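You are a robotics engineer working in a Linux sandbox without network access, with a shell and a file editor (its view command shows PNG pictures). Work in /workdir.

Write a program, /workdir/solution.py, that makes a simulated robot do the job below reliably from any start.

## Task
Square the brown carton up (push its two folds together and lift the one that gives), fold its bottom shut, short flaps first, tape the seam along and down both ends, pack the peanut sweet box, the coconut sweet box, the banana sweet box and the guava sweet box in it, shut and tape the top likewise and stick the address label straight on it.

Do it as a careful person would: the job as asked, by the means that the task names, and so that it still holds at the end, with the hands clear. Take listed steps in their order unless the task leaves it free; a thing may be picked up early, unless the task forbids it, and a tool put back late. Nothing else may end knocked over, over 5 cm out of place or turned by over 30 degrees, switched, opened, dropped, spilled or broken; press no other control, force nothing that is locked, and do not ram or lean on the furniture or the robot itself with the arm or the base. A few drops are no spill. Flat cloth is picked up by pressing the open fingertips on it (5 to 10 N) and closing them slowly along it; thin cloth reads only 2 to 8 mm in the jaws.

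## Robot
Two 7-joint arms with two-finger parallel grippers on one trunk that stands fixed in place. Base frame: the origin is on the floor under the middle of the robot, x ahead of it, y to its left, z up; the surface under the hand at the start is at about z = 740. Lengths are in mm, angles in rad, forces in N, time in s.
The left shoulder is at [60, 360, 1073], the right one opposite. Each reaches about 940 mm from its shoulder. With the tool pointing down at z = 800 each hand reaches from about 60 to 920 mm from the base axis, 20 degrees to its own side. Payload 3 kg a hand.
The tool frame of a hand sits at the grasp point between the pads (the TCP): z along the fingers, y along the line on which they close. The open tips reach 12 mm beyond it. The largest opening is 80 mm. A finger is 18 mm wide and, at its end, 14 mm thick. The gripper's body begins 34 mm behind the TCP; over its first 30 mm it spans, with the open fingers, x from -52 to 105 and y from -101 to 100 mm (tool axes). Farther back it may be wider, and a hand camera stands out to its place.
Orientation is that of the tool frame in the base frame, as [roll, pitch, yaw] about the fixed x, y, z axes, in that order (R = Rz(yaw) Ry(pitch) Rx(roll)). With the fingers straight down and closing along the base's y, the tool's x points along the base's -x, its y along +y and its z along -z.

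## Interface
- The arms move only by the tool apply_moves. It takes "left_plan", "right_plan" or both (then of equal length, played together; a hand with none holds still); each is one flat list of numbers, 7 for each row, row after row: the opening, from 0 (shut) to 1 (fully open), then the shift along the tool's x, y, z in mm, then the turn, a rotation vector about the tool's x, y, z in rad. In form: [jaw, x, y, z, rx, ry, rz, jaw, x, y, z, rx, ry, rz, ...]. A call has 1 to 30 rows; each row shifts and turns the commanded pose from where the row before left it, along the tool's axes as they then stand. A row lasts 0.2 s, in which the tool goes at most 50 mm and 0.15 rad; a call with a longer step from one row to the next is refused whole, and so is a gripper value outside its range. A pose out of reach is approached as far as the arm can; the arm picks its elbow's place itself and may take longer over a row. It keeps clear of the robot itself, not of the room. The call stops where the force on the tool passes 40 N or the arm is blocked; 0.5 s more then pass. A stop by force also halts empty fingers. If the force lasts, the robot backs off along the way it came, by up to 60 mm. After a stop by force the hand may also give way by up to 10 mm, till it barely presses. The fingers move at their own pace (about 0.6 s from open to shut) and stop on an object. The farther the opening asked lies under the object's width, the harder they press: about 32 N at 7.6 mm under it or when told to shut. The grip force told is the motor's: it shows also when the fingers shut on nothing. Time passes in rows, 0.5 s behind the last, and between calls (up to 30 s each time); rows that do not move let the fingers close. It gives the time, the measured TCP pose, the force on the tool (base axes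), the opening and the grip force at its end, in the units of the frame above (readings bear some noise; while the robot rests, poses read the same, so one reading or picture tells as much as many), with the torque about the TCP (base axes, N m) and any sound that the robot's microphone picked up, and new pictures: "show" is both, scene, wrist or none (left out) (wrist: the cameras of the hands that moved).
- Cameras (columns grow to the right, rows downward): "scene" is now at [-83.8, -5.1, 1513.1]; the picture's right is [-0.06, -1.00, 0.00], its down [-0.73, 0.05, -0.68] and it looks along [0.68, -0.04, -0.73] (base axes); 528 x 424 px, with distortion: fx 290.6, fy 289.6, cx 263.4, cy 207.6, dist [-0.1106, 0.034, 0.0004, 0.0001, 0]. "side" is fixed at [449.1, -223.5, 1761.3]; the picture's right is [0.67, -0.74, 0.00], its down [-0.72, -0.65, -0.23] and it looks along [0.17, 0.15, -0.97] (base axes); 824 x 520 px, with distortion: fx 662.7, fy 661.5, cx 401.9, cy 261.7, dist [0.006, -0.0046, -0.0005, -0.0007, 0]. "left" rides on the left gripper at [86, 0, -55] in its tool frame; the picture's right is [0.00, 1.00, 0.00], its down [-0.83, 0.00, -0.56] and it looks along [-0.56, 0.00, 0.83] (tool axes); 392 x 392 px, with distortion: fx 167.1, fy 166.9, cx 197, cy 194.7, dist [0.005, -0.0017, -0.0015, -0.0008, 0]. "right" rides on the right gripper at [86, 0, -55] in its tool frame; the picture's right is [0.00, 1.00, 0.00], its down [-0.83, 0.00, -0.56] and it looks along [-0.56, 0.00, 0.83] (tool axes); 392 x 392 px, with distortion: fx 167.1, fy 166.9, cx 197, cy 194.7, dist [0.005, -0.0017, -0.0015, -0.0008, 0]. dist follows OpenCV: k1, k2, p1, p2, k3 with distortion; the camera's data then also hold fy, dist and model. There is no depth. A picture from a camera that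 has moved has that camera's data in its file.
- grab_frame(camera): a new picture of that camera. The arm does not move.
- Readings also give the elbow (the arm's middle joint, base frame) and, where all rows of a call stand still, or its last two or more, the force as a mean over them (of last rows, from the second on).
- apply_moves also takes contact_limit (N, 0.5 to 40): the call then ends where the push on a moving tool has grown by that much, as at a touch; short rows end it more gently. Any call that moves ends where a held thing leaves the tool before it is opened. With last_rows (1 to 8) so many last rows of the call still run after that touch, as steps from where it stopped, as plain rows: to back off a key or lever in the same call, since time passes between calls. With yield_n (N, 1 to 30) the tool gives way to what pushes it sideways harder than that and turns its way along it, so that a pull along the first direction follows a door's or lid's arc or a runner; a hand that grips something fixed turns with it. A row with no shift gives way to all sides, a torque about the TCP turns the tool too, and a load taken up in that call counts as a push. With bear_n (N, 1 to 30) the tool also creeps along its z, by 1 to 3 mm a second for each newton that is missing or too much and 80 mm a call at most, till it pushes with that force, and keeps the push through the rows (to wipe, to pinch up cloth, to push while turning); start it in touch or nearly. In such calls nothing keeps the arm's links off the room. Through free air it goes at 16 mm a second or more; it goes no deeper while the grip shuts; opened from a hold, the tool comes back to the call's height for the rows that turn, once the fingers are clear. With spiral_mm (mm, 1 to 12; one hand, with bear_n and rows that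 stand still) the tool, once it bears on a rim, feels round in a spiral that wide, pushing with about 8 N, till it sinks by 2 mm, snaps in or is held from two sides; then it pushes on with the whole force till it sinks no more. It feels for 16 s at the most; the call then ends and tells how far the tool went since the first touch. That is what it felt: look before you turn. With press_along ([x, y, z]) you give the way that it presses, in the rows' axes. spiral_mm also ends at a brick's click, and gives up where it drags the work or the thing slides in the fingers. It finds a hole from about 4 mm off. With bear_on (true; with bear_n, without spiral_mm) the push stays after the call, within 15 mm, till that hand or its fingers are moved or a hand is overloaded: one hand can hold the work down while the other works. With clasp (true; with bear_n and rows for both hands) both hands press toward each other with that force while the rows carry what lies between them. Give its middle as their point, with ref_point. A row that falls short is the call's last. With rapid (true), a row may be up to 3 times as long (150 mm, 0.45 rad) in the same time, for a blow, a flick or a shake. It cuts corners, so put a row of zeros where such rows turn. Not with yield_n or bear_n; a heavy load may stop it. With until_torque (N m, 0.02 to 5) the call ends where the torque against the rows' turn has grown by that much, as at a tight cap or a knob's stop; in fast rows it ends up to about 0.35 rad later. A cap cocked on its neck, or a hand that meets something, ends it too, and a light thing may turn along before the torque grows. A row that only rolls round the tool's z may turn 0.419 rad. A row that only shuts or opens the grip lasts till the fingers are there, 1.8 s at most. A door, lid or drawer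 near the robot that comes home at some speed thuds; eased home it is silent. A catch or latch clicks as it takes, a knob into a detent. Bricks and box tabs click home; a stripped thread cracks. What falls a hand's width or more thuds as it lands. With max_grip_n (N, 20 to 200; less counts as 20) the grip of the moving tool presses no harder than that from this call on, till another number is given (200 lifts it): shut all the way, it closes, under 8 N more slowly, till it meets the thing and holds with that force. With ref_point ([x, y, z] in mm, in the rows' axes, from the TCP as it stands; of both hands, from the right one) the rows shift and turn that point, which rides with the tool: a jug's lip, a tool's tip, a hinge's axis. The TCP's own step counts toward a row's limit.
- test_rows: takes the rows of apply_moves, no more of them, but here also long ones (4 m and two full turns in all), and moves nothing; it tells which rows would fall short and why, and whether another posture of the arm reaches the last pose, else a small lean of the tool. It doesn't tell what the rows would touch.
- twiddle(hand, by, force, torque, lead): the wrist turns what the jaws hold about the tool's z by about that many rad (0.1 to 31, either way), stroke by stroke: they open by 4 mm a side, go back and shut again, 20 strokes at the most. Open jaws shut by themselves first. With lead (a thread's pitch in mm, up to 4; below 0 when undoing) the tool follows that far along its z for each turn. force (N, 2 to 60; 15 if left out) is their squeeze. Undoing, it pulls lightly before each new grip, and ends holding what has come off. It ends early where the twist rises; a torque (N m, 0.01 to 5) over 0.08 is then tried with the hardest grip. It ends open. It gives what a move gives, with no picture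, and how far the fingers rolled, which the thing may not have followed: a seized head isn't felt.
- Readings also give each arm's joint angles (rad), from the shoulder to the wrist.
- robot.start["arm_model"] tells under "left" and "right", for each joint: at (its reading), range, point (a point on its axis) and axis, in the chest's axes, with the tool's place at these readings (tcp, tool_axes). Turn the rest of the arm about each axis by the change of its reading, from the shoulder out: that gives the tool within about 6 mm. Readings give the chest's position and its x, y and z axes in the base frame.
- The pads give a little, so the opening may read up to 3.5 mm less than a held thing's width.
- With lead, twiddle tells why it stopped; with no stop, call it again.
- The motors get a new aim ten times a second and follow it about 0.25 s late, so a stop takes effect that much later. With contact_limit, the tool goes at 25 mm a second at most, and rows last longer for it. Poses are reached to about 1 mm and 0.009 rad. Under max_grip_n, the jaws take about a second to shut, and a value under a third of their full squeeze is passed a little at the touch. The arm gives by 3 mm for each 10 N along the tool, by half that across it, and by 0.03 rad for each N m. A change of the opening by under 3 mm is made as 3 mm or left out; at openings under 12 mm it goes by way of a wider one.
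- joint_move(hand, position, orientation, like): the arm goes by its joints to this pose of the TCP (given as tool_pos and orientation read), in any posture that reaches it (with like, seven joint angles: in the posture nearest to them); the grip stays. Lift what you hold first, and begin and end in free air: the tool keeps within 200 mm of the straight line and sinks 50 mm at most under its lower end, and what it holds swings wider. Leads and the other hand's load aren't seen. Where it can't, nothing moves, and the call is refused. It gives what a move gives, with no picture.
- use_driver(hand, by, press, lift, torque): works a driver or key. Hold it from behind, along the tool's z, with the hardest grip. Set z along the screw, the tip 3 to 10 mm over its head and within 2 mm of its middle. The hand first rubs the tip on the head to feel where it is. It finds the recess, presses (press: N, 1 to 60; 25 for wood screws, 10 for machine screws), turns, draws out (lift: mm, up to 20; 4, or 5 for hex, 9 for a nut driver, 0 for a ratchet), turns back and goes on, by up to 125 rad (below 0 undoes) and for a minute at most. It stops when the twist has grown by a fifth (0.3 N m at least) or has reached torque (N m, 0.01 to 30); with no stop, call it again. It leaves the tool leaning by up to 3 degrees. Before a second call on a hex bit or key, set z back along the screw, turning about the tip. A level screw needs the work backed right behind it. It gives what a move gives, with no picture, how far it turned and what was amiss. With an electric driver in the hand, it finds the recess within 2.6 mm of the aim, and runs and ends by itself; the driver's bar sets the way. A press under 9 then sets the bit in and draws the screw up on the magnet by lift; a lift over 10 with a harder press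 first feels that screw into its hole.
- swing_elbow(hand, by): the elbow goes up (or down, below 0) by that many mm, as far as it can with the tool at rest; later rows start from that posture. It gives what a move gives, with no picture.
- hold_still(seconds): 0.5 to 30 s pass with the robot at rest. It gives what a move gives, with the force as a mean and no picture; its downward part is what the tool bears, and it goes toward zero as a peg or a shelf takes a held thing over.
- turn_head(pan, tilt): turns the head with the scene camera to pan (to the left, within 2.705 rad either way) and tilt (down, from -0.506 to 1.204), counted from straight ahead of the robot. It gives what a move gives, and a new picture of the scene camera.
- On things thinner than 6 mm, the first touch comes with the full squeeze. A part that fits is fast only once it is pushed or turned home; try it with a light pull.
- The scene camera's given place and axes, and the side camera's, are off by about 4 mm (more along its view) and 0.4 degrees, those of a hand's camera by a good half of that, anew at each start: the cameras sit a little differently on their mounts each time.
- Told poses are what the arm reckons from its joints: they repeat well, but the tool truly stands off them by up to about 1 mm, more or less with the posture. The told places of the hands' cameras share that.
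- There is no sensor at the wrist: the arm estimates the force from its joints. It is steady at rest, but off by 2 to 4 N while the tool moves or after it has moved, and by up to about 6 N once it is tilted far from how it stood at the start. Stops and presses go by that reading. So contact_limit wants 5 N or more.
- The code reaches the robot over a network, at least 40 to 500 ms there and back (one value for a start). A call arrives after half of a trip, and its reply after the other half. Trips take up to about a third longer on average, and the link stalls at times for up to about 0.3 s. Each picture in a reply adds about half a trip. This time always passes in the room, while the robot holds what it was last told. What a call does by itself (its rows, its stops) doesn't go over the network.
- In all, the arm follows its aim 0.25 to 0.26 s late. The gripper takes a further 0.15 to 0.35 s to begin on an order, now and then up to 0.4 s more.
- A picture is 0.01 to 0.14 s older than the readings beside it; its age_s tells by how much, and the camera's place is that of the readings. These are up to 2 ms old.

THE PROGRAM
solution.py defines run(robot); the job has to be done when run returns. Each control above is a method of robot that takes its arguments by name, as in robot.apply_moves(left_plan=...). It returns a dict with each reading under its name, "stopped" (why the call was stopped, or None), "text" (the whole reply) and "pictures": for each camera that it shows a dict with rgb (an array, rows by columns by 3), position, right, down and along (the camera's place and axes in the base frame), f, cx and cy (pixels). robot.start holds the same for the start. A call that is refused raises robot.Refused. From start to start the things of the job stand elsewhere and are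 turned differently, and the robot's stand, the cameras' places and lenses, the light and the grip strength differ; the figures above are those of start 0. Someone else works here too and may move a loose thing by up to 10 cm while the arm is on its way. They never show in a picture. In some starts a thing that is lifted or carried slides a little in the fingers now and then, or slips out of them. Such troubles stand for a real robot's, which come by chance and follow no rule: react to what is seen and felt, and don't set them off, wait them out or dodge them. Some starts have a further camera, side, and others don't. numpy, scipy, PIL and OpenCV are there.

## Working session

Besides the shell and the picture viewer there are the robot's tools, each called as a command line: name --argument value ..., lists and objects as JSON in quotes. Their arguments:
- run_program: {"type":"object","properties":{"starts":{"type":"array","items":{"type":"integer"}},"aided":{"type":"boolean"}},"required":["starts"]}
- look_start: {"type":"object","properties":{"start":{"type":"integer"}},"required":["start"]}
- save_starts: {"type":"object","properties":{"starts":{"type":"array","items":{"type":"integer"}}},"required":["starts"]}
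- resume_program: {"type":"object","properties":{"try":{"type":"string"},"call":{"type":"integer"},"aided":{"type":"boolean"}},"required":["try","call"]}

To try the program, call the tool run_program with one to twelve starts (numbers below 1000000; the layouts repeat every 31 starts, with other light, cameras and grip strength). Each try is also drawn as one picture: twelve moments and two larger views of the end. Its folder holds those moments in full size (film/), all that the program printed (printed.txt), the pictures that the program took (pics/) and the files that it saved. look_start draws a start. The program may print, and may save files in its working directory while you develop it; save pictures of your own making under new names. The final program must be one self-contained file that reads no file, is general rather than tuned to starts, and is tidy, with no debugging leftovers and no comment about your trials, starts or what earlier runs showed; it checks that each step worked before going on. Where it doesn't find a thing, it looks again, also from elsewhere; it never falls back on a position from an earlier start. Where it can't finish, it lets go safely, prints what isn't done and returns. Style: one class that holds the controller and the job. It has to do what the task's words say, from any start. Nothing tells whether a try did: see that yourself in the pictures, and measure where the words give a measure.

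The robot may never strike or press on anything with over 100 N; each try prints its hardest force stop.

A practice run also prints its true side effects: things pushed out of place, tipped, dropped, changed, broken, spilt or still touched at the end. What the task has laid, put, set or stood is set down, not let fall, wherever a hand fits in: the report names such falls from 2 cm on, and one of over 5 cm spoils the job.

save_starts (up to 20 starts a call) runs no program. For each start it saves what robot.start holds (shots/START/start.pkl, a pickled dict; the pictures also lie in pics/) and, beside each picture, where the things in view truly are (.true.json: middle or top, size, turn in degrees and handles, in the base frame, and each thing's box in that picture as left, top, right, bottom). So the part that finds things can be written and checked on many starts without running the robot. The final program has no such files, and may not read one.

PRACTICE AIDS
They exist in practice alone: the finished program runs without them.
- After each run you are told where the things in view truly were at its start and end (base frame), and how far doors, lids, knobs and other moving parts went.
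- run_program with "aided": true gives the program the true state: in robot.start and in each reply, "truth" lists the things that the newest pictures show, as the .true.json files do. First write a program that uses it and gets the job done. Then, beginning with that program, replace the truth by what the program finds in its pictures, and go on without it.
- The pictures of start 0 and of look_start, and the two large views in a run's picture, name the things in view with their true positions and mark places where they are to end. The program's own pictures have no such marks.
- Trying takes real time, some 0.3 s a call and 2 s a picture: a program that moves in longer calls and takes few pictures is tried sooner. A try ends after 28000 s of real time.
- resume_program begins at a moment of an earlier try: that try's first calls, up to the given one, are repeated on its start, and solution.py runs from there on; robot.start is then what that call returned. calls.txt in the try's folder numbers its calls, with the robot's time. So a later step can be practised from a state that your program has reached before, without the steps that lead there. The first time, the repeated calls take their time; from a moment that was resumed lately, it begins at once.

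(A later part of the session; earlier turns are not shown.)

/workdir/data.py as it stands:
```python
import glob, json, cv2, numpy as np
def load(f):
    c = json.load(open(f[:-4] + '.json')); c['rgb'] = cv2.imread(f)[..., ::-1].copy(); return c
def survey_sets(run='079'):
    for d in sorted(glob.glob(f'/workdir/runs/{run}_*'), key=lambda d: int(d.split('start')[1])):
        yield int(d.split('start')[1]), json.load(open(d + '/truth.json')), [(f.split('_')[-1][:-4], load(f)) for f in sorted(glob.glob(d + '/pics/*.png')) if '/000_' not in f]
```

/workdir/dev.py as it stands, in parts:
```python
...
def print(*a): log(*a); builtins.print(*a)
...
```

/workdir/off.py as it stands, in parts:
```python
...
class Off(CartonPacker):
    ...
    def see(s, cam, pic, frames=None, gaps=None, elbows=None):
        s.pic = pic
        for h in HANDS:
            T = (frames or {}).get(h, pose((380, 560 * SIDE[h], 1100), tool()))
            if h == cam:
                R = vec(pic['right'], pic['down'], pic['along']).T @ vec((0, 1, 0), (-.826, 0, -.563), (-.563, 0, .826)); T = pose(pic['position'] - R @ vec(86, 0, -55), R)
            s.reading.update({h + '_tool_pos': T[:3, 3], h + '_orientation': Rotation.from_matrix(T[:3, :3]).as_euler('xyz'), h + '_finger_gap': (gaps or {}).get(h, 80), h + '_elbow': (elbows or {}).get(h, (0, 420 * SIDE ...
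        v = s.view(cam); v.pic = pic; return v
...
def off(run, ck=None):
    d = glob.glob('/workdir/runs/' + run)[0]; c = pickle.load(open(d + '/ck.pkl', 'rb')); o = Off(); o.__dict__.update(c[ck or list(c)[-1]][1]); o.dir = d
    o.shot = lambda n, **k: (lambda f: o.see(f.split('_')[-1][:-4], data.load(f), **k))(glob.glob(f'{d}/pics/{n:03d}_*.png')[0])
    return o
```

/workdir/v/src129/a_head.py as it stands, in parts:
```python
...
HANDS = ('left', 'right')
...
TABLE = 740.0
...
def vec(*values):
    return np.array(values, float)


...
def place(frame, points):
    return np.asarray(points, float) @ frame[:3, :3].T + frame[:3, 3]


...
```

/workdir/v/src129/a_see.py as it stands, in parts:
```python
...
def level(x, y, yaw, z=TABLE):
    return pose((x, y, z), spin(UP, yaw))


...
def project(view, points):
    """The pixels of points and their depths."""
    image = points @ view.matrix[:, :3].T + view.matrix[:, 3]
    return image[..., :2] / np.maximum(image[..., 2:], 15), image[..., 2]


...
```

```bash
cd /workdir && cat src/c_motion.py src/y_run.py; cat mk; cat exp/back.py exp/drop.py; cat dev.py
```

```text
class CartonPacker:
    """The controller and the job."""

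    def __init__(self, robot):
        self.robot = robot
        self.reading, self.heard = {}, []
        self.take(robot.start)
        self.target = {hand: self.measured(hand) for hand in HANDS}
        self.jaw = {hand: 1.0 for hand in HANDS}
        self.hand_points = np.vstack([lattice(*part) for part in HAND_PARTS])
        self.put_down = {}  # for a hand that holds something, the function that sets it down safely

        self.greys, self.mounts = {}, {hand: [] for hand in HANDS}
        self.edge = self.left_edge = self.back = 500.0
        self.places, self.things = {}, {}  # the frames of what has been found, and the boxes to keep clear of
        self.spot = self.flat_spot = self.tube_spot = self.reserved = self.needed = None

        self.centre, self.along = None, X
        self.flaps = None  # the angles of the upper flaps while the carton stands: left, right, near, far
        self.quarters = [0, 1]
        self.loose = list(SWEETS)
        self.gun_home = self.in_gun = None
        self.bite = 0

    # ---------------------------------------------------------------- moving

    def take(self, reply):
        self.reading.update(reply)
        if reply.get('heard'):
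            self.heard += [sound.strip() for sound in str(reply['heard']).split(',')]
        return reply

    def measured(self, hand):
        turn = Rotation.from_euler('xyz', self.reading[hand + '_orientation'])
        return pose(self.reading[hand + '_tool_pos'], turn.as_matrix())

    def force(self, hand):
        return np.array(self.reading[hand + '_contact_force'])

    def gap(self, hand):
        return self.reading[hand + '_finger_gap']

    def clearance(self, frame, jaw, spare=(), things=None):
        """The least distance from a hand in this pose to the things on the table, and the nearest thing."""
        body = place(frame, self.hand_points)
        points = np.vstack([body, place(frame, finger_points(jaw))])
        distances = [(box_distance(points, *box), name) for name, box in (things or self.things).items() if name not in spare]
        return min(distances + [(body[:, 2].min() - TABLE, 'table')])

    def interpolate(self, ways, step, turn, low_step=10):
        """Cuts ways of poses or (pose, opening) pairs, played together, into rows of (pose, opening).

        The rows are short among the things on the table, and sink slowly wherever a hand could come down on the carton.
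        """
        now = {hand: (self.target[hand], self.jaw[hand]) for hand in ways}
        rows = {hand: [] for hand in ways}
        for index in range(max(map(len, ways.values()))):
            legs = {}
            for hand, way in ways.items():
                entry = way[min(index, len(way) - 1)]
                goal, jaw = entry if isinstance(entry, tuple) else (entry, now[hand][1])
                start = now[hand][0]
                goal = start if goal is None else goal
                legs[hand] = (start, goal[:3, 3] - start[:3, 3], turn_between(start, goal), jaw)
                now[hand] = (goal, jaw)
            length = max(np.linalg.norm(leg[1]) for leg in legs.values())
            angle = max(np.degrees(np.linalg.norm(leg[2])) for leg in legs.values())
            sinking = max(-leg[1][2] for leg in legs.values())
            part, height = 0.0, min(leg[0][2, 3] for leg in legs.values())
            while part < 1 - 1e-9:
                short, drop = (min(step, np.interp(height - TABLE, [top, top + 45], [low_step, step])) for top in (95, 260))
                part += (1 - part) / np.ceil((1 - part) * max(length / short, sinking / (1.3 * drop), angle / turn, 1) - 1e-6)
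                for hand, (start, travel, rotation, jaw) in legs.items():
                    turned = start[:3, :3] @ cv2.Rodrigues(rotation * part)[0]
                    rows[hand].append((pose(start[:3, 3] + travel * part, turned), jaw))
                height = min(sequence[-1][0][2, 3] for sequence in rows.values())
        return rows

    def plans(self, rows):
        plans = {}
        for hand, sequence in rows.items():
            before, numbers = self.target[hand], []
            for frame, jaw in sequence:
                travel = before[:3, :3].T @ (frame[:3, 3] - before[:3, 3])
                numbers += [jaw, *travel, *turn_between(before, frame)]
                before = frame
            plans[hand + '_plan'] = [float(number) for number in numbers]
        return plans

    @staticmethod
    def ways(left, right):
        given = {'left': left, 'right': right}
        return {hand: way if isinstance(way, list) else [way] for hand, way in given.items() if way is not None}

    def falls_short(self, plans):
        text = self.robot.test_rows(**plans)['text']
        return text if 'fall short' in text else None

    def reachable(self, left=None, right=None):
        rows = self.interpolate(self.ways(left, right), 2000, 100, 2000)
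        return not self.falls_short(self.plans({hand: every[::-((len(every) + 29) // 30)][::-1] for hand, every in rows.items()}))

    def move(self, left=None, right=None, step=45.0, turn=8.0, spare=(), **options):
        """Takes the hands along their ways. Only the things named in spare may be touched."""
        rows = self.interpolate(self.ways(left, right), step, turn)
        for hand, sequence in rows.items():
            least = min(1, self.clearance(self.target[hand], self.jaw[hand], spare)[0] - 1)
            distance, name = min(self.clearance(*row, spare) for row in sequence)
            if distance < least:
                raise Trouble(f'the {hand} hand would meet the {name}')
        for index in range(0, len(next(iter(rows.values()))), 30):
            batch = {hand: sequence[index:index + 30] for hand, sequence in rows.items()}
            plans = self.plans(batch)
            short = self.falls_short(plans)
            if short:
                raise Trouble('out of reach: ' + short)
            stopped = self.take(self.robot.apply_moves(**plans, **options))['stopped']
            for hand, sequence in batch.items():
                self.target[hand], self.jaw[hand] = sequence[-1]
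            if stopped:
                self.target.update({hand: self.measured(hand) for hand in batch})
                if 'left the tool' in stopped:
                    self.put_down.clear()
                raise Trouble(stopped)

    def way_to(self, hand, goal, jaw=None, height=1020.0):
        """A way up, across and down to goal on which the wrist stays within its range."""
        start = self.target[hand]
        ends = [shift(frame, max(0, height - frame[2, 3]) * UP) for frame in (start, goal)]
        ends = [shift(end, max(0, 15 - slack(hand, end)) * unit((shoulder(hand) - end[:3, 3]) * (1, 1, 0))) for end in ends]
        yaws = [wrist_yaw(hand, yaw_of(frame)) for frame in (start, goal)]
        parts = np.linspace(0, 1, int(abs(yaws[1] - yaws[0]) // 100) + 2)[1:-1]
        between = [pose((1 - p) * ends[0][:3, 3] + p * ends[1][:3, 3], tool(np.interp(p, [0, 1], yaws))) for p in parts]
        return [ends[0], *between, (ends[1], self.jaw[hand] if jaw is None else jaw), goal]

    def nudge(self, hand, by, **options):
        self.move(**{hand: shift(self.target[hand], by)}, **options)

    def bear(self, left=None, right=None, **options):
        """Takes hands that bear on something along their ways, and carries on after a jolt that has passed."""
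        ways = self.ways(left, right)
        for _ in range(3):
            try:
                return self.move(**ways, **options)
            except Trouble as trouble:
                if 'force on the tool' not in str(trouble) or max(np.linalg.norm(self.force(hand)) for hand in ways) > 25:
                    raise
                done = np.sum([[sum(offset(frame, self.target[hand])) for frame in way] for hand, way in ways.items()], 0).argmin()
                ways = {hand: way[done:] for hand, way in ways.items()}
        return self.move(**ways, **options)

    def grip(self, hand, jaw, **options):
        self.move(**{hand: [(None, jaw)] * 3}, **options)
        return self.gap(hand)

    def press(self, hand, force, reach, spare=()):
        """Lowers a hand in small steps, by reach at most, until it pushes with about force; gives its height at the touch."""
        rest, lowest = self.force(hand)[2], self.target[hand][2, 3] - reach
        load = 0
        while load < force - 2:
            if self.target[hand][2, 3] < lowest:
                raise Trouble(f'the {hand} hand finds nothing to press on')
            self.bear(**{hand: shift(self.target[hand], -np.clip(GIVE * (force - load), 1, 3) * UP)}, step=2, spare=spare)
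            load = self.force(hand)[2] - rest
        return self.target[hand][2, 3] + GIVE * load

    def wait(self, seconds):
        self.take(self.robot.hold_still(seconds=seconds))

    def picture(self, camera):
        return self.take(self.robot.grab_frame(camera=camera))['pictures'][camera]

    def park(self, *hands):
        """Raises the hands, takes them to their own sides and sets the arms in their usual posture; a wound-up arm goes by its joints."""
        goals = {hand: pose((430, 430 * SIDE[hand] - 90, 1060), tool()) for hand in hands}
        ways = {hand: self.way_to(hand, goal) for hand, goal in goals.items()}
        if self.reachable(**ways):
            self.move(**ways)
        for hand, goal in goals.items():
            if np.abs(vec(*self.reading[hand + '_joint angles']) - POSTURE[hand]).max() > 0.35:
                self.take(self.robot.joint_move(hand=hand, position=goal[:3, 3].tolist(), orientation=[np.pi, 0.0, np.pi], like=POSTURE[hand]))
                self.target[hand] = goal

    def retreat(self):
        """Sets down what is held, frees the hands and takes them out of the way, the empty ones first."""
        for hand in sorted(HANDS, key=lambda hand: hand in self.put_down):
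            actions = [partial(self.grip, hand, min(1, self.gap(hand) / 80 + 0.2), spare=self.things),
                       lambda: self.nudge(hand, -40 * self.target[hand][:3, 2], step=15, spare=self.things),
                       lambda: self.nudge(hand, max(0, 1000 - self.target[hand][2, 3]) * UP, step=25, spare=self.things)]
            for action in [self.put_down.pop(hand), *actions] if hand in self.put_down else actions:
                with suppress(Trouble, self.robot.Refused):
                    action()
        for hand in HANDS:
            with suppress(Trouble, self.robot.Refused):
                self.park(hand)

    # ---------------------------------------------------------------- the job

    def steps(self):
        def shut(side, play):
            return [(f'fold the short {side} flaps', self.fold_short_flaps), (f'fold the long {side} flaps', self.fold_long_flaps),
                    (f'tape the {side}', self.tape), (PUT_BACK, partial(self.return_gun, play))]

        return [('find the things', self.survey), ('square the carton up', self.square_up), ('stand it up', self.stand_up),
                ('spread the bottom flaps', self.spread_flaps), *shut('bottom', (120, 40)),
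                ('turn the carton over', self.turn_over), ('spread the top flaps', self.spread_flaps),
                *[(f'pack the {name} sweet box', partial(self.pack, name)) for name in SWEETS], *shut('top', (20, 10)),
                ('lay the label on', self.lay_label), ('press the label on', self.press_label)]

    def persist(self, step):
        """Tries a step until it works, backing off and looking again after each trouble; gives the last trouble if it never does."""
        trouble = None
        for _ in range(TRIES):
            try:
                if trouble and self.flaps:
                    self.find_carton()
                step()
                return None
            except (Trouble, self.robot.Refused) as error:
                trouble = error
                self.retreat()
        return trouble

    def run(self):
        """Works through the steps. Only a gun that cannot be put back does not hold up the rest."""
        steps, undone = self.steps(), []
        for index, (words, step) in enumerate(steps):
            undone = [entry for entry in undone if not entry.startswith(words)]
            trouble = self.persist(step)
            if trouble:
                undone.append(f'{words} ({trouble})')
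            if trouble and words != PUT_BACK:
                undone += [later for later, _ in steps[index + 1:]]
                break
        print('Not done: ' + ', '.join(undone) if undone else 'The carton is packed, taped and labelled.')
#!/usr/bin/env python3
"""mk exp.py [runprefix checkpoint]  -> solution.py (dev build);  mk final -> tidy build"""
import sys, glob, pickle, base64, py_compile
src = ''.join(open(f).read() for f in sorted(glob.glob('src/*.py')))
if sys.argv[1] != 'final':
    src += open('dev.py').read() + open('aid.py').read() + open(sys.argv[1]).read()
    import os; src += '\nFROM, UNTIL = %r, %r\n' % (os.environ.get('FROM') or (sys.argv[3] if len(sys.argv) > 3 else None), os.environ.get('UNTIL'))
    src += 'CKNAME = %r\n' % (sys.argv[3] if len(sys.argv) > 3 else '')
    if len(sys.argv) > 2:
        d = glob.glob('runs/%s*' % sys.argv[2])[0]; ck = pickle.load(open(d + '/ck.pkl', 'rb'))
        n, st = ck[sys.argv[3]]
        if len(sys.argv) > 4: n = int(sys.argv[4])
        print('try', d[5:], 'call', n, [l for l in open(d + '/calls.txt') if l.split() and l.split()[0] == str(n)])
        src += '\nCK = %r\n' % base64.b64encode(pickle.dumps((n, st)))
open('solution.py', 'w').write(src); py_compile.compile('solution.py', doraise=True)

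def run(robot):
    s = boot(robot); s.forget('carton'); s.retreat(); s.find_carton()
    print(s.persist(partial(s.return_gun, (20, 10))), *NOW.brief[-3:])

def run(robot):
    s = boot(robot); across = np.cross(UP, s.along); end = 108.5
    def at(along, up, tilt, side=0):
        roller = s.centre + along * s.along + (LID + up) * UP + side * across
        return gun_frame(roller, -sin(tilt) * s.along - cos(tilt) * UP, sin(tilt) * UP - cos(tilt) * s.along) @ s.in_gun
    drops = {'a': lambda: [at(end + 35, -47, -8, -140)], 'b': lambda: [at(end + 35, -47, -8, -140), at(end + 35, -47, -8, -30)],
             'c': lambda: [at(0, 40, 0, -200), at(-60, 50, -18, -40)], 'd': lambda: [at(0, 40, 0, -200), at(-10, 35, -5, -120)],
             'e': lambda: [at(0, -60, 0, -200)], 'f': lambda: [at(end + 35, -47, -8, -140), at(end + 35, -47, -8, -80)]}
    for k in DROPS:
        NOW.step = 'drop ' + k; NOW.brief.clear(); s.fetch_gun(); s.take_gun(); s.put_down.clear()
        s.move(right=drops[k](), step=25)
        s.move(right=[(None, 0.6)] * 2); s.wait(2); s.retreat(); s.checkpoint('drop' + k)
        log('RECOVER', k, s.robot.n); s.find_carton()
        r = s.persist(partial(s.return_gun, (20, 10)))
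        print(k, str(r)[:50], *NOW.brief[-3:])
        if r: return
DROPS = "eadfbc"

import pickle, os, base64, sys, builtins
np.set_printoptions(suppress=True, precision=1, linewidth=220)
CK = None
LAST = {}
NOW = SimpleNamespace(s=None, step='', brief=[], fit=None)
def log(*a, **k):
    with open('out.txt', 'a') as f: builtins.print(*a, **k, file=f)
def print(*a): log(*a); builtins.print(*a)
def where(skip=('move', 'nudge', 'grip', 'both', 'roll', '_move', '__init__', '_fit', '<listcomp>', 'fold')):
    f = sys._getframe(1); out = []
    while f and len(out) < 2:
        if f.f_code.co_name not in skip: out.append(f'{f.f_code.co_name}:{f.f_lineno}')
        f = f.f_back
    return '<'.join(out)
class Trouble(Exception):
    def __init__(e, text):
        super().__init__(text); s = NOW.s
        short = text.replace('; the commanded pose is now the measured one', '').replace('(the readings are from after the stop)', '').replace('\n', ' ')
        log('TROUBLE', s.robot.n, where(), short)
        for h in HANDS: log('   ', h, s.measured(h)[:3, 3], s.reading[h + '_joint angles'])
        NOW.brief.append(f'[{NOW.step} #{s.robot.n} {where().split("<")[0]} {short[:75]}]')
        s.checkpoint(f'trouble{len(NOW.brief)}')
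class Count:
    def __init__(s, r, n): s._r, s.n, s.start, s.Refused = r, n, r.start, r.Refused
    def __getattr__(s, k):
        f = getattr(s._r, k)
        def g(**kw):
            s.n += 1
            try: return f(**kw)
            except s.Refused as e:
                log('REFUSED', k, e); NOW.brief.append(f'[{NOW.step} refused {k} {str(e)[:60]}]'); raise
        return g
_plain_fit = fit
def _fit(views, names, shape, starts, steps, margin=35):
    found, match = _plain_fit(views, names, shape, starts, steps, margin); NOW.fit = found, match
    w = where()
    if w.startswith('confirm'): log(f'  #{NOW.s.robot.n} {w} {names[0]} {found - starts[0]} {match:.2f}')
    elif not w.startswith(('calibrate', 'recognise')): log(f'  #{NOW.s.robot.n} {w} {names[0]} {found} {match:.2f}')
    return found, match
fit = _fit
class Dev(CartonPacker):
    truth = {}
    def carton_views(s, hands):
        s.truth = {}
        return super().carton_views(hands)
    def move(s, left=None, right=None, **k):
        n = len(s.all_heard)
        try: super().move(left, right, **k)
        finally:
            hs = [h for h, w in zip(HANDS, (left, right)) if w is not None]
            with open('moves.txt', 'a') as f:
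                f.write(f"{s.robot.n} t={s.reading['t']:.0f} {where()} " + ' '.join(f"{h[0]}{np.int32(s.measured(h)[:3, 3])} F{s.force(h)} g{s.gap(h)}" for h in hs) + ' ' + ' '.join(s.all_heard[n:]) + '\n')
    all_heard = []
    def take(s, o):
        t = o.get('truth')
        if o.get('heard'): s.all_heard += [w.strip() for w in str(o['heard']).split(',')]
        if t:
            s.truth = dict(s.truth)
            for k in (t['things'] if isinstance(t, dict) else t):
                s.truth[k['name']] = k; n = k['name']
                if 'centre' in k and (n.endswith('box') or n in ('red tape gun', 'label feeder', 'brown carton')):
                    c = np.array(k['centre']); old = LAST.setdefault(n, (c, 0)); LAST[n] = (c, o.get('t'))
                    if np.linalg.norm(c - old[0]) > 12 and c[2] < 800: log(f"  MOVED {n} {old[0]}@{old[1]} -> {c}@{o.get('t')} yaw {k['yaw']} tilt {k.get('tilt')}")
        with open('log.txt', 'a') as f:
            f.write(f"{s.robot.n} t={o.get('t')} " + ' | '.join(f"{h[0]} {o.get(h + '_tool_pos')} F{o.get(h + '_contact_force')} g{o.get(h + '_finger_gap')} q{o.get(h + '_joint angles')}" for h in HANDS) + f" {o.get('heard') or ''} {o.get('stopped') or ''}\n")
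        return super().take(o)
    def true_carton(s):
        t = {n[13:]: v for n, v in s.truth.items() if n.startswith('brown carton')}
        w = [v['now'] if 'back' not in n else 180 - v['now'] for n, v in t.items() if n.endswith('wall')]
        th = np.mean(w) if w else 90; e = vec(cos(th), 0, sin(th)); n = vec(-sin(th), 0, cos(th))
        mid = {'front': vec(0, 0, -1.75), 'back': 150 * e + vec(0, 0, 1.75), 'left': vec(-105, 0, 0) + 75 * e + 1.75 * n, 'right': vec(105, 0, 0) + 75 * e - 1.75 * n}
        A = []; B = []
        for k, v in t.items():
            p = k.split()
            if k == '': A.append(mid['front']); B.append(v['centre'])
            elif p[-1] == 'wall': A.append(mid[p[0]]); B.append(v['centre'])
            elif p[-1] == 'flap': A.append(mid[p[0]] + vec(0, (51 if p[0] in ('front', 'back') else 47) * (1 if p[1] == 'top' else -1), 0)); B.append(v['pivot'])
        if len(A) < 3: return None, th, ''
        A = np.array(A) - 75 * e; B = np.array(B, float)
        R = Rotation.align_vectors(B - B.mean(0), A - A.mean(0))[0].as_matrix(); c = B.mean(0) - R @ A.mean(0)
        sh = lambda n: ''.join(w[0] if w not in ('back', 'bottom') else {'back': 'k', 'bottom': 'B'}[w] for w in n.split()[:2])
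        return pose(c, np.c_[R[:, 0], -R[:, 2], R[:, 1]]), th, ' '.join(f"{sh(n)}={v['now']:.0f}" for n, v in sorted(t.items()) if n.endswith('flap'))
    def fit_carton(s, *a):
        r = super().fit_carton(*a)
        K, th, fl = s.true_carton() if s.truth else (None, 0, '')
        if K is not None: log(f'      err {s.centre - K[:3, 3]} {wrap(r[1] - heading(K[:3, 0]), 180):.1f} th={th:.0f} {fl}')
        return r
    def recognise(s, name, views, *a):
        ok = super().recognise(name, views, *a)
        t = s.truth.get({'gun': 'red tape gun', 'label': 'address label'}.get(name, name + ' sweet box')); f = s.places.get(name, np.eye(4))
        log(f'  #{s.robot.n} see', name, ok, '%.2f' % NOW.fit[1], f[:2, 3], '%.1f' % heading(f[:3, 0]), 'err %s %.1f' % (f[:2, 3] - t['centre'][:2], wrap(heading(f[:3, 0]) - t['yaw'], 90)) if t else '')
        return ok
    def choose_spots(s):
        super().choose_spots(); log('spots', s.flat_spot[:2, 3], vec(*s.spot), 'edge', s.edge, s.in_the_way(s.reserved))
    def gun_note(s, tag):
        s.truth = {}; s.picture('right'); t = s.truth.get('red tape gun')
        if not t: return
        G = np.linalg.inv(s.measured('right') @ np.linalg.inv(s.in_gun)); c, h = place(G, t['centre']), place(G, t['handles'][0])
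        log(f'  #{s.robot.n} gun', tag, 'in_gun', s.in_gun[:3, 3], 'centre', c, 'handle', h, 'droop %.1f' % np.degrees(np.arctan2(h[2] - c[2], c[0] - h[0])), s.reading['right_grip_force'])
    def take_gun(s):
        super().take_gun()
        if AIDED: s.gun_note('up')
    def run_tape(s):
        n = len(s.all_heard); ok = super().run_tape(); log('  tape', ok, ''.join(w[0] for w in s.all_heard[n:]))
        if AIDED: s.gun_note('after')
        return ok
    def lies_inside(s, *a):
        s.truth = {}; ok = super().lies_inside(*a)
        if s.truth: log('   ', [(n[:3], np.round(np.array(t['centre']) - s.centre * [1, 1, 0]).tolist(), t['yaw'], t.get('tilt')) for n, t in s.truth.items() if 'sweet' in n and np.linalg.norm(np.array(t['centre']) - s.centre) < 150])
        return ok
    def checkpoint(s, name):
        d = {k: v for k, v in s.__dict__.items() if k not in ('robot', 'reading', 'ck', 'truth', 'put_down', 'all_heard')}
        s.ck[name] = pickle.loads(pickle.dumps((s.robot.n, d)))
        pickle.dump(s.ck, open('ck.pkl', 'wb'))
    def named_steps(s):
        names = [getattr(f, '__name__', None) or (f.args[0] if f.func.__name__ == 'pack' else f.func.__name__) for _, f in s.steps()]
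        return [(n + '2' * (n in names[:i]), f) for i, (n, (_, f)) in enumerate(zip(names, s.steps()))]
    def play(s, steps):
        for name, step in steps:
            NOW.step = name; s.checkpoint(name)
            log('STEP', name, 'call', s.robot.n, 't', round(s.reading['t']))
            if s.persist(step):
                if name.startswith('return_gun'): NOW.brief.append('GUN NOT BACK'); continue
                return print(*NOW.brief[-7:], 'FAILED', name)
        s.checkpoint('end'); print(*NOW.brief[-7:], 'DONE')
def boot(robot):
    global AIDED
    n, d = pickle.loads(base64.b64decode(CK)) if CK else (0, {})
    s = Dev(Count(robot, n)); s.__dict__.update(d); s.ck = {}; NOW.s = s; AIDED = 'truth' in robot.start
    for h in HANDS:
        if offset(s.target[h], s.measured(h))[0] > 12: s.target[h] = s.measured(h)
    if d and 'back' not in d: s.back = min(d['things']['poster'][0][0, 3] - 72.5, s.edge + 520)
    return s
```

```bash
cd /workdir && grep -n "def pull_clear" -A32 src/*.py | cut -d- -f3- ; grep -n "def room_for" -A14 src/*.py | cut -d- -f3-;  grep -n "def room(self" -A6 src/*.py | cut -d- -f3-; cat off.py; ls runs | tail -22 | head -10; grep -n "MOVED red" runs/127_start359/out.txt | tail -4; python3 -c "
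import pickle
for r in ('127_start359','122_start359'):
    ck=pickle.load(open(f'runs/{r}/ck.pkl','rb')); print(r,{k:v[0] for k,v in ck.items()})
"; head -c 600 runs/128*/calls.txt
```

```text
src/d_square.py:85:    def pull_clear(self, hand, name, top, grasp_room):
        """Presses on the point top of a thing that is hemmed in or far off and slides it to where grasp_room is enough."""
        def ease(frame, rises=(0, 60, 120)):
            return min(*[self.clearance(shift(frame, rise * UP), 0.2, names_of(name))[0] - 4 for rise in rises], slack(hand, frame))

        thing, outward = self.places[name], heading(top - shoulder(hand))
        touch = max((touching(tool(outward + turn, pitch), top + thing[:3, :3] @ (x, y, 0), UP, 16)
                     for pitch in (0, 10, 20) for x, y in ((0, 0), (0, 12), (0, -12), (22, 0), (-22, 0))
                     for turn in sorted(range(-90, 91, 15), key=abs)),
                    key=lambda frame: min(ease(frame), 10))
        room, free = self.room_for(name, thing) - 1, ease(touch) - 1
        for margin, distance, direction in product((10, 6), range(20, 260, 15), range(0, 360, 12)):
            stages = np.linspace(0, distance * spin(UP, direction) @ X, distance // 12 + 1)
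            if (all(self.room_for(name, shift(thing, by)) > min(room, margin - 4) and ease(shift(touch, by), [0]) > min(free, margin - 6)
                    for by in stages[::-1]) and grasp_room(shift(thing, stages[-1])) > margin):
                return self.drag(hand, name, [shift(thing, by) for by in stages], touch, 0.2, 7 if name in SWEETS else 12)
        raise Trouble(f'there is no room to take the {name}')

    def lay_flat(self):
        """Slides the flat carton to where it is squared, with its bottom flaps toward the robot."""
        outline = lattice(vec(-184, -127, 5), vec(184, 127, 5.1), 30)
        outline = outline[(np.abs(outline[:, :2]) == (184, 127)).any(1) & (outline[:, 2] == 5)]
        for _ in range(8):
            flat = self.find('flat')
            way = self.sliding_way(flat, self.flat_spot, lambda frames: self.room(sweep(frames, outline)))
            swept = np.vstack([self.reserved, *[footprint(frame, 370, 260) for frame in way[2::2]]])
            self.needed = np.vstack([swept, footprint(flat, 370, 260)])
            awkward = [name for name in SWEETS if name in self.in_the_way(swept) or self.later_room(name, self.places[name]) < 5]
            if awkward:
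                self.clear_boxes(awkward)
            elif np.less(offset(flat, self.flat_spot), (12, 4)).all():
                self.forget('flat')
                return flat
src/d_square.py:8:    def room_for(self, name, frame):
        """How far a thing at this place stays from the others, from jutting over the table's edges and from straying far to the right."""
        points = place(frame, outline_of(name))
        (front, right, _), left = points.min(0), points[:, 1].max()
        return min(front - self.edge + 25, self.left_edge - left + 25, right - self.gun_home[1, 3] + 280, self.room(points, names_of(name)))

    def in_the_way(self, points):
        return [name for name in self.loose if box_distance(points, self.places[name], SWEETS[name]) < 8]

    def choose_spots(self):
        """Settles where the carton stands and where it is squared up: in reach, and with few boxes in the way."""
        def merit(points, spare_reach, cleared=()):
            return min(self.room(points), spare_reach, 20) - 4 * len(set(self.in_the_way(points)) - set(cleared))

        def low(frame):
src/d_square.py:4:    def room(self, points, spare=(*SWEETS, 'flat')):
        """How far the points stay from the things on the table, but for those named in spare."""
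        return min(box_distance(points, *box) for name, box in self.things.items() if name not in spare)

    def room_for(self, name, frame):
        """How far a thing at this place stays from the others, from jutting over the table's edges and from straying far to the right."""
        points = place(frame, outline_of(name))
"""offline access to the perception: exec(open('off.py').read())"""
import glob, json, re, sys, time
exec(''.join(open(f).read() for f in sorted(glob.glob('/workdir/src/*.py'))))
np.set_printoptions(suppress=True, precision=1, linewidth=200)
import data, kin
class Off(CartonPacker):
    def __init__(s):
        s.reading = {}; s.hand_points = np.vstack([lattice(*p) for p in HAND_PARTS]); s.greys = {}; s.edge = 500.; s.things = {}; s.mounts = {h: [] for h in HANDS}; s.places = {}; s.loose = list(SWEETS)
    def picture(s, cam): return s.pic
    def see(s, cam, pic, frames=None, gaps=None, elbows=None):
        s.pic = pic
        for h in HANDS:
            T = (frames or {}).get(h, pose((380, 560 * SIDE[h], 1100), tool()))
            if h == cam:
                R = vec(pic['right'], pic['down'], pic['along']).T @ vec((0, 1, 0), (-.826, 0, -.563), (-.563, 0, .826)); T = pose(pic['position'] - R @ vec(86, 0, -55), R)
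            s.reading.update({h + '_tool_pos': T[:3, 3], h + '_orientation': Rotation.from_matrix(T[:3, :3]).as_euler('xyz'), h + '_finger_gap': (gaps or {}).get(h, 80), h + '_elbow': (elbows or {}).get(h, (0, 420 * SIDE[h], 1400))})
        v = s.view(cam); v.pic = pic; return v
def show(v, shapes=(), k=2, ev=None):
    p = v.pic; lens = vec((p['f'], 0, p['cx']), (0, p['fy'], p['cy']), (0, 0, 1))
    im = cv2.undistort(p['rgb'], lens, vec(*p['dist']))[..., ::-1] if ev is None else np.uint8(np.dstack([(evidence(v, ev) + 1) * 110] * 3))
    im = cv2.resize(np.uint8(im * (0.6 + 0.4 * v.seen[..., None])), None, fx=k, fy=k, interpolation=cv2.INTER_CUBIC)
    for sh in shapes:
        for part in sh: cv2.polylines(im, [cv2.convexHull(np.int32((project(v, part)[0] + .5) * k * 16 - 8))], True, (0, 255, 0), 1, cv2.LINE_AA, 4)
    return im

import pickle
def off(run, ck=None):
    d = glob.glob('/workdir/runs/' + run)[0]; c = pickle.load(open(d + '/ck.pkl', 'rb')); o = Off(); o.__dict__.update(c[ck or list(c)[-1]][1]); o.dir = d
    o.shot = lambda n, **k: (lambda f: o.see(f.split('_')[-1][:-4], data.load(f), **k))(glob.glob(f'{d}/pics/{n:03d}_*.png')[0])
    return o
122_start367
122_start371
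122_start377
122_start396
123_start365
124_start367
125_start359
126_start359
127_start359
128_start359
193:  MOVED red tape gun [ 828. -611.  767.]@None -> [ 819. -630.  767.]@1422.8 yaw 134.0 tilt 175
218:  MOVED red tape gun [ 820. -629.  767.]@None -> [ 808. -650.  767.]@1485.9 yaw 131.0 tilt 174
236:  MOVED red tape gun [ 807. -653.  767.]@None -> [ 798. -669.  767.]@1550.5 yaw 128.0 tilt 176
261:  MOVED red tape gun [ 797. -669.  767.]@None -> [ 785. -688.  767.]@1614.1 yaw 125.0 tilt 176
127_start359 {'drope': 431, 'dropa': 590, 'trouble1': 653, 'trouble2': 738, 'trouble3': 820, 'trouble4': 902, 'trouble5': 984}
122_start359 {'survey': 0, 'square_up': 33, 'stand_up': 177, 'spread_flaps': 214, 'fold_short_flaps': 225, 'fold_long_flaps': 246, 'tape': 277, 'return_gun': 375, 'turn_over': 382, 'spread_flaps2': 414, 'peanut': 429, 'coconut': 463, 'banana': 521, 'guava': 555, 'fold_short_flaps2': 600, 'fold_long_flaps2': 618, 'tape2': 644, 'return_gun2': 741, 'lay_label': 748, 'press_label': 779, 'end': 815}
1 0.3 s test_rows
2 3.7 s apply_moves
3 5.4 s turn_head
4 6.2 s grab_frame
5 7.1 s grab_frame
6 7.9 s test_rows
7 9.5 s apply_moves
8 10.9 s turn_head
9 11.7 s grab_frame
10 13.1 s test_rows
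11 16.3 s apply_moves
12 16.9 s grab_frame
13 18.0 s test_rows
14 21.2 s apply_moves
15 21.8 s grab_frame
16 22.8 s test_rows
17 23.3 s test_rows
18 26.9 s apply_moves
19 27.4 s test_rows
20 31.4 s apply_moves
21 32.0 s grab_frame
22 32.9 s test_rows
23 35.3 s apply_moves
24 35.8 s grab_frame
25 36.9 s test_rows
26 39.0 s apply_moves
27 39.6 s grab_frame
28 40.5 s test_rows
29 43.1 s apply_moves
30 43.7 s 
```

```bash
cd /workdir && sed -n 168,215p runs/127_start359/out.txt | cut -c1-200; ls runs/127_start359/pics | awk -F_ '$1>590 && $1<700' | grep png | tr '\n' ' '; cat data.py | head -20
```

```text
  #783 see gun False 0.00 [ 712.8 -622.5] 10.3 err [-126.2  -36.5] -39.7
  #789 fit_on_edge:719<recognise:709 gun [403.8 334.7 136. ] 0.00
  #789 fit_on_edge:719<recognise:709 gun [377.2 269.  172.9] 0.00
  #789 see gun False 0.00 [ 712.8 -622.5] 10.3 err [-126.2  -36.5] -39.7
  #795 fit_on_edge:719<recognise:709 gun [ 884.2 -657.8  116.3] 0.00
  #795 fit_on_edge:719<recognise:709 gun [ 810.3 -546.8   96.5] 0.14
  #795 see gun False 0.14 [ 712.8 -622.5] 10.3 err [-126.2  -36.5] -39.7
  MOVED red tape gun [ 839. -586.  767.]@None -> [ 829. -608.  767.]@1357.0 yaw 138.0 tilt 175
  #801 fit_on_edge:719<recognise:709 gun [ 1372.8 -1035.5   320.1] -1.00
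  #801 fit_on_edge:719<recognise:709 gun [ 942.3 -703.2  158. ] -0.59
  #801 see gun False -0.59 [ 712.8 -622.5] 10.3 err [-117.2  -14.5] -36.7
  #808 fit_on_edge:719<recognise:709 gun [ 1259.9 -1065.6   301.6] 0.00
  #808 fit_on_edge:719<recognise:709 gun [ 939.5 -703.2  146.7] -0.60
  #808 see gun False -0.60 [ 712.8 -622.5] 10.3 err [-115.2  -11.5] -36.7
  #814 fit_on_edge:719<recognise:709 gun [ 912.4 -757.7  281. ] -0.34
  #814 fit_on_edge:719<recognise:709 gun [ 813.3 -773.8  163. ] 0.00
  #814 see gun False 0.00 [ 712.8 -622.5] 10.3 err [-115.2  -11.5] -36.7
  #820 fit_on_edge:719<recognise:709 gun [ 870.6 -677.2  291.8] 0.44
  #820 fit_on_edge:719<recognise:709 gun [ 864.  -682.6  285.6] 0.40
  #820 see gun False 0.40 [ 712.8 -622.5] 10.3 err [-115.2  -11.5] -36.7
TROUBLE 820 search:767<find:779 not found: gun
    left [ 429.2  340.1 1060.6] [-0.094, -0.548, 0.141, 2.63, 0.077, 1.056, -0.007]
    right [ 429.8 -520.1 1060.1] [-0.4, -0.429, -0.01, 2.545, 0.0, 1.025, -0.41]
  #842 fit_carton:821<fit_carton:1837 card [ 584.9 -180.1    0.3   90.5   92.5   89.8   84.6] 0.91
      err [ 2.  -2.1  0.7] 0.2 th=90 kB=90 kt=1 fB=90 ft=1 lB=90 rB=90 rt=0
  MOVED red tape gun [ 828. -611.  767.]@None -> [ 819. -630.  767.]@1422.8 yaw 134.0 tilt 175
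  #845 fit_on_edge:719<recognise:709 gun [ 1240.1 -1046.8   300.3] -1.00
  #845 fit_on_edge:719<recognise:709 gun [ 918.2 -728.7  156.1] -0.58
  #845 see gun False -0.58 [ 712.8 -622.5] 10.3 err [-107.2    6.5] -33.7
  #849 fit_on_edge:719<recognise:709 gun [ 841.8 -664.2  128.9] -0.35
  #849 fit_on_edge:719<recognise:709 gun [ 786.6 -577.4  146.8] 0.22
  #849 see gun False 0.22 [ 712.8 -622.5] 10.3 err [-107.2    6.5] -33.7
  #851 fit_on_edge:719<recognise:709 gun [ 951.7 -988.2  275.9] 0.00
  #851 fit_on_edge:719<recognise:709 gun [ 791.3 -830.4  171. ] 0.00
  #851 see gun False 0.00 [ 712.8 -622.5] 10.3 err [-107.2    6.5] -33.7
  #853 fit_on_edge:719<recognise:709 gun [  943.8 -1041.5   284.6] 0.00
  #853 fit_on_edge:719<recognise:709 gun [ 779.  -575.7  148.5] 0.20
  #853 see gun False 0.20 [ 712.8 -622.5] 10.3 err [-107.2    6.5] -33.7
  #859 fit_on_edge:719<recognise:709 gun [ 712.8 -622.5   10.3] 0.00
  #859 fit_on_edge:719<recognise:709 gun [ 712.8 -622.5   10.3] 0.00
  #859 see gun False 0.00 [ 712.8 -622.5] 10.3 err [-107.2    6.5] -33.7
  #865 fit_on_edge:719<recognise:709 gun [ 453. -862.    0.] 0.00
  #865 fit_on_edge:719<recognise:709 gun [ 453. -862.    0.] 0.00
  #865 see gun False 0.00 [ 712.8 -622.5] 10.3 err [-107.2    6.5] -33.7
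  #871 fit_on_edge:719<recognise:709 gun [363.2 323.1 147.5] 0.00
  #871 fit_on_edge:719<recognise:709 gun [376.2 250.  191.7] 0.00
  #871 see gun False 0.00 [ 712.8 -622.5] 10.3 err [-107.2    6.5] -33.7
  #877 fit_on_edge:719<recognise:709 gun [ 664.9 -596.4   16.4] 0.44
592_right.png 599_right.png 602_right.png 621_right.png 622_right.png 649_left.png 650_right.png 653_right.png 656_scene.png 657_scene.png 658_scene.png 659_scene.png 660_scene.png 661_scene.png 664_left.png 670_left.png 676_left.png 682_left.png 688_right.png 694_right.png import glob, json, cv2, numpy as np
def load(f):
    c = json.load(open(f[:-4] + '.json')); c['rgb'] = cv2.imread(f)[..., ::-1].copy(); return c
def survey_sets(run='079'):
    for d in sorted(glob.glob(f'/workdir/runs/{run}_*'), key=lambda d: int(d.split('start')[1])):
        yield int(d.split('start')[1]), json.load(open(d + '/truth.json')), [(f.split('_')[-1][:-4], load(f)) for f in sorted(glob.glob(d + '/pics/*.png')) if '/000_' not in f]
```

```bash
cd /workdir && cat > /tmp/u1.py <<'E'
exec(open('off.py').read())
o=off('127_start359','dropa')
def lastpics(run,ns):
    return [glob.glob(f'runs/{run}/pics/{n}_*.png')[0] for n in ns]
sets=[('129_start409',[919,925,931,938],(742,-470,166),517),('129_start427',[1259,1265],(405,-402,100),290)]
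ims=[]
for run,ns,t,edge in sets:
    o.greys={}; o.edge=edge; o.mounts={h:[] for h in HANDS}
    for f in lastpics(run,ns):
        v=o.see('right',data.load(f))
        # redraw from above at the plate's height in the gun's level frame
        G=level(*t,767)
        xs,ys=np.arange(-180,181,.75),np.arange(100,-101,-.75)
        g=np.stack(np.broadcast_arrays(xs[None],ys[:,None],TABLE+57-767),-1)
        p=v.pic; lens=vec((p['f'],0,p['cx']),(0,p['fy'],p['cy']),(0,0,1))
        im=cv2.undistort(p['rgb'],lens,vec(*p['dist']))[...,::-1]
        out=cv2.remap(np.ascontiguousarray(im),np.float32(project(v,place(G,g))[0]),None,cv2.INTER_CUBIC)
        for x in range(-150,151,50): cv2.line(out,(int((x+180)/.75),0),(int((x+180)/.75),300),(0,255,0),1)
        for y in range(-50,51,50): cv2.line(out,(0,int((100-y)/.75)),(500,int((100-y)/.75)),(0,255,0),1)
        ims.append(out)
cv2.imwrite('/tmp/m.png',np.vstack([np.hstack(ims[:3]),np.hstack(ims[3:])]))
E
python3 /tmp/u1.py; sed -n 150,167p runs/127_start359/out.txt | cut -c1-160; grep -n "RECOVER a" -A12 runs/127_start359/out.txt | cut -c1-160
```

```text
  MOVED red tape gun [ 845. -567.  767.]@None -> [ 839. -586.  767.]@1295.1 yaw 140.0 tilt 176
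  #763 fit_on_edge:719<recognise:709 gun [1363.  -958.9  348.9] -1.00
  #763 fit_on_edge:719<recognise:709 gun [ 942.6 -682.4  161.5] -0.55
  #763 see gun False -0.55 [ 712.8 -622.5] 10.3 err [-126.2  -36.5] -39.7
  #767 fit_on_edge:719<recognise:709 gun [ 890.5 -586.9  150.5] -0.15
  #767 fit_on_edge:719<recognise:709 gun [ 806.8 -540.5  149.5] 0.21
  #767 see gun False 0.21 [ 712.8 -622.5] 10.3 err [-126.2  -36.5] -39.7
  #769 fit_on_edge:719<recognise:709 gun [ 957.4 -988.5  228.4] 0.00
  #769 fit_on_edge:719<recognise:709 gun [ 801.9 -537.8  148.3] 0.21
  #769 see gun False 0.21 [ 712.8 -622.5] 10.3 err [-126.2  -36.5] -39.7
  #771 fit_on_edge:719<recognise:709 gun [ 815.6 -612.2  146. ] -0.41
  #771 fit_on_edge:719<recognise:709 gun [ 940.4 -704.9  148.2] -0.76
  #771 see gun False -0.76 [ 712.8 -622.5] 10.3 err [-126.2  -36.5] -39.7
  #777 fit_on_edge:719<recognise:709 gun [ 712.8 -622.5   10.3] 0.00
  #777 fit_on_edge:719<recognise:709 gun [ 712.8 -622.5   10.3] 0.00
  #777 see gun False 0.00 [ 712.8 -622.5] 10.3 err [-126.2  -36.5] -39.7
  #783 fit_on_edge:719<recognise:709 gun [ 453. -862.    0.] 0.00
  #783 fit_on_edge:719<recognise:709 gun [ 453. -862.    0.] 0.00
62:RECOVER a 590
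63-  #594 fit_carton:821<fit_carton:1837 card [ 584.9 -177.5    0.3   95.3   95.1   97.3   79.8] 0.91
64-      err [1.9 0.5 0.8] 0.2 th=90 kB=90 kt=1 fB=90 ft=1 lB=90 rB=90
65-  #597 fit_on_edge:719<recognise:709 gun [1084.4 -564.6  358.7] 0.03
66-  #597 fit_on_edge:719<recognise:709 gun [1086.  -562.2    1.1] 0.01
67-  #597 see gun False 0.01 [ 712.8 -622.5] 10.3 err [-148.2 -127.5] 37.3
68-  #601 fit_on_edge:719<recognise:709 gun [ 922.2 -497.2  155.4] -0.18
69-  #601 fit_on_edge:719<recognise:709 gun [ 820.8 -452.2  154.1] 0.16
70-  #601 see gun False 0.16 [ 712.8 -622.5] 10.3 err [-148.2 -127.5] 37.3
71-  #603 fit_on_edge:719<recognise:709 gun [ 906.7 -526.6  146.7] -0.23
72-  #603 fit_on_edge:719<recognise:709 gun [ 817.8 -452.3  152.7] 0.18
73-  #603 see gun False 0.18 [ 712.8 -622.5] 10.3 err [-148.2 -127.5] 37.3
74-  #605 fit_on_edge:719<recognise:709 gun [ 894.1 -484.8  157. ] -0.20
```

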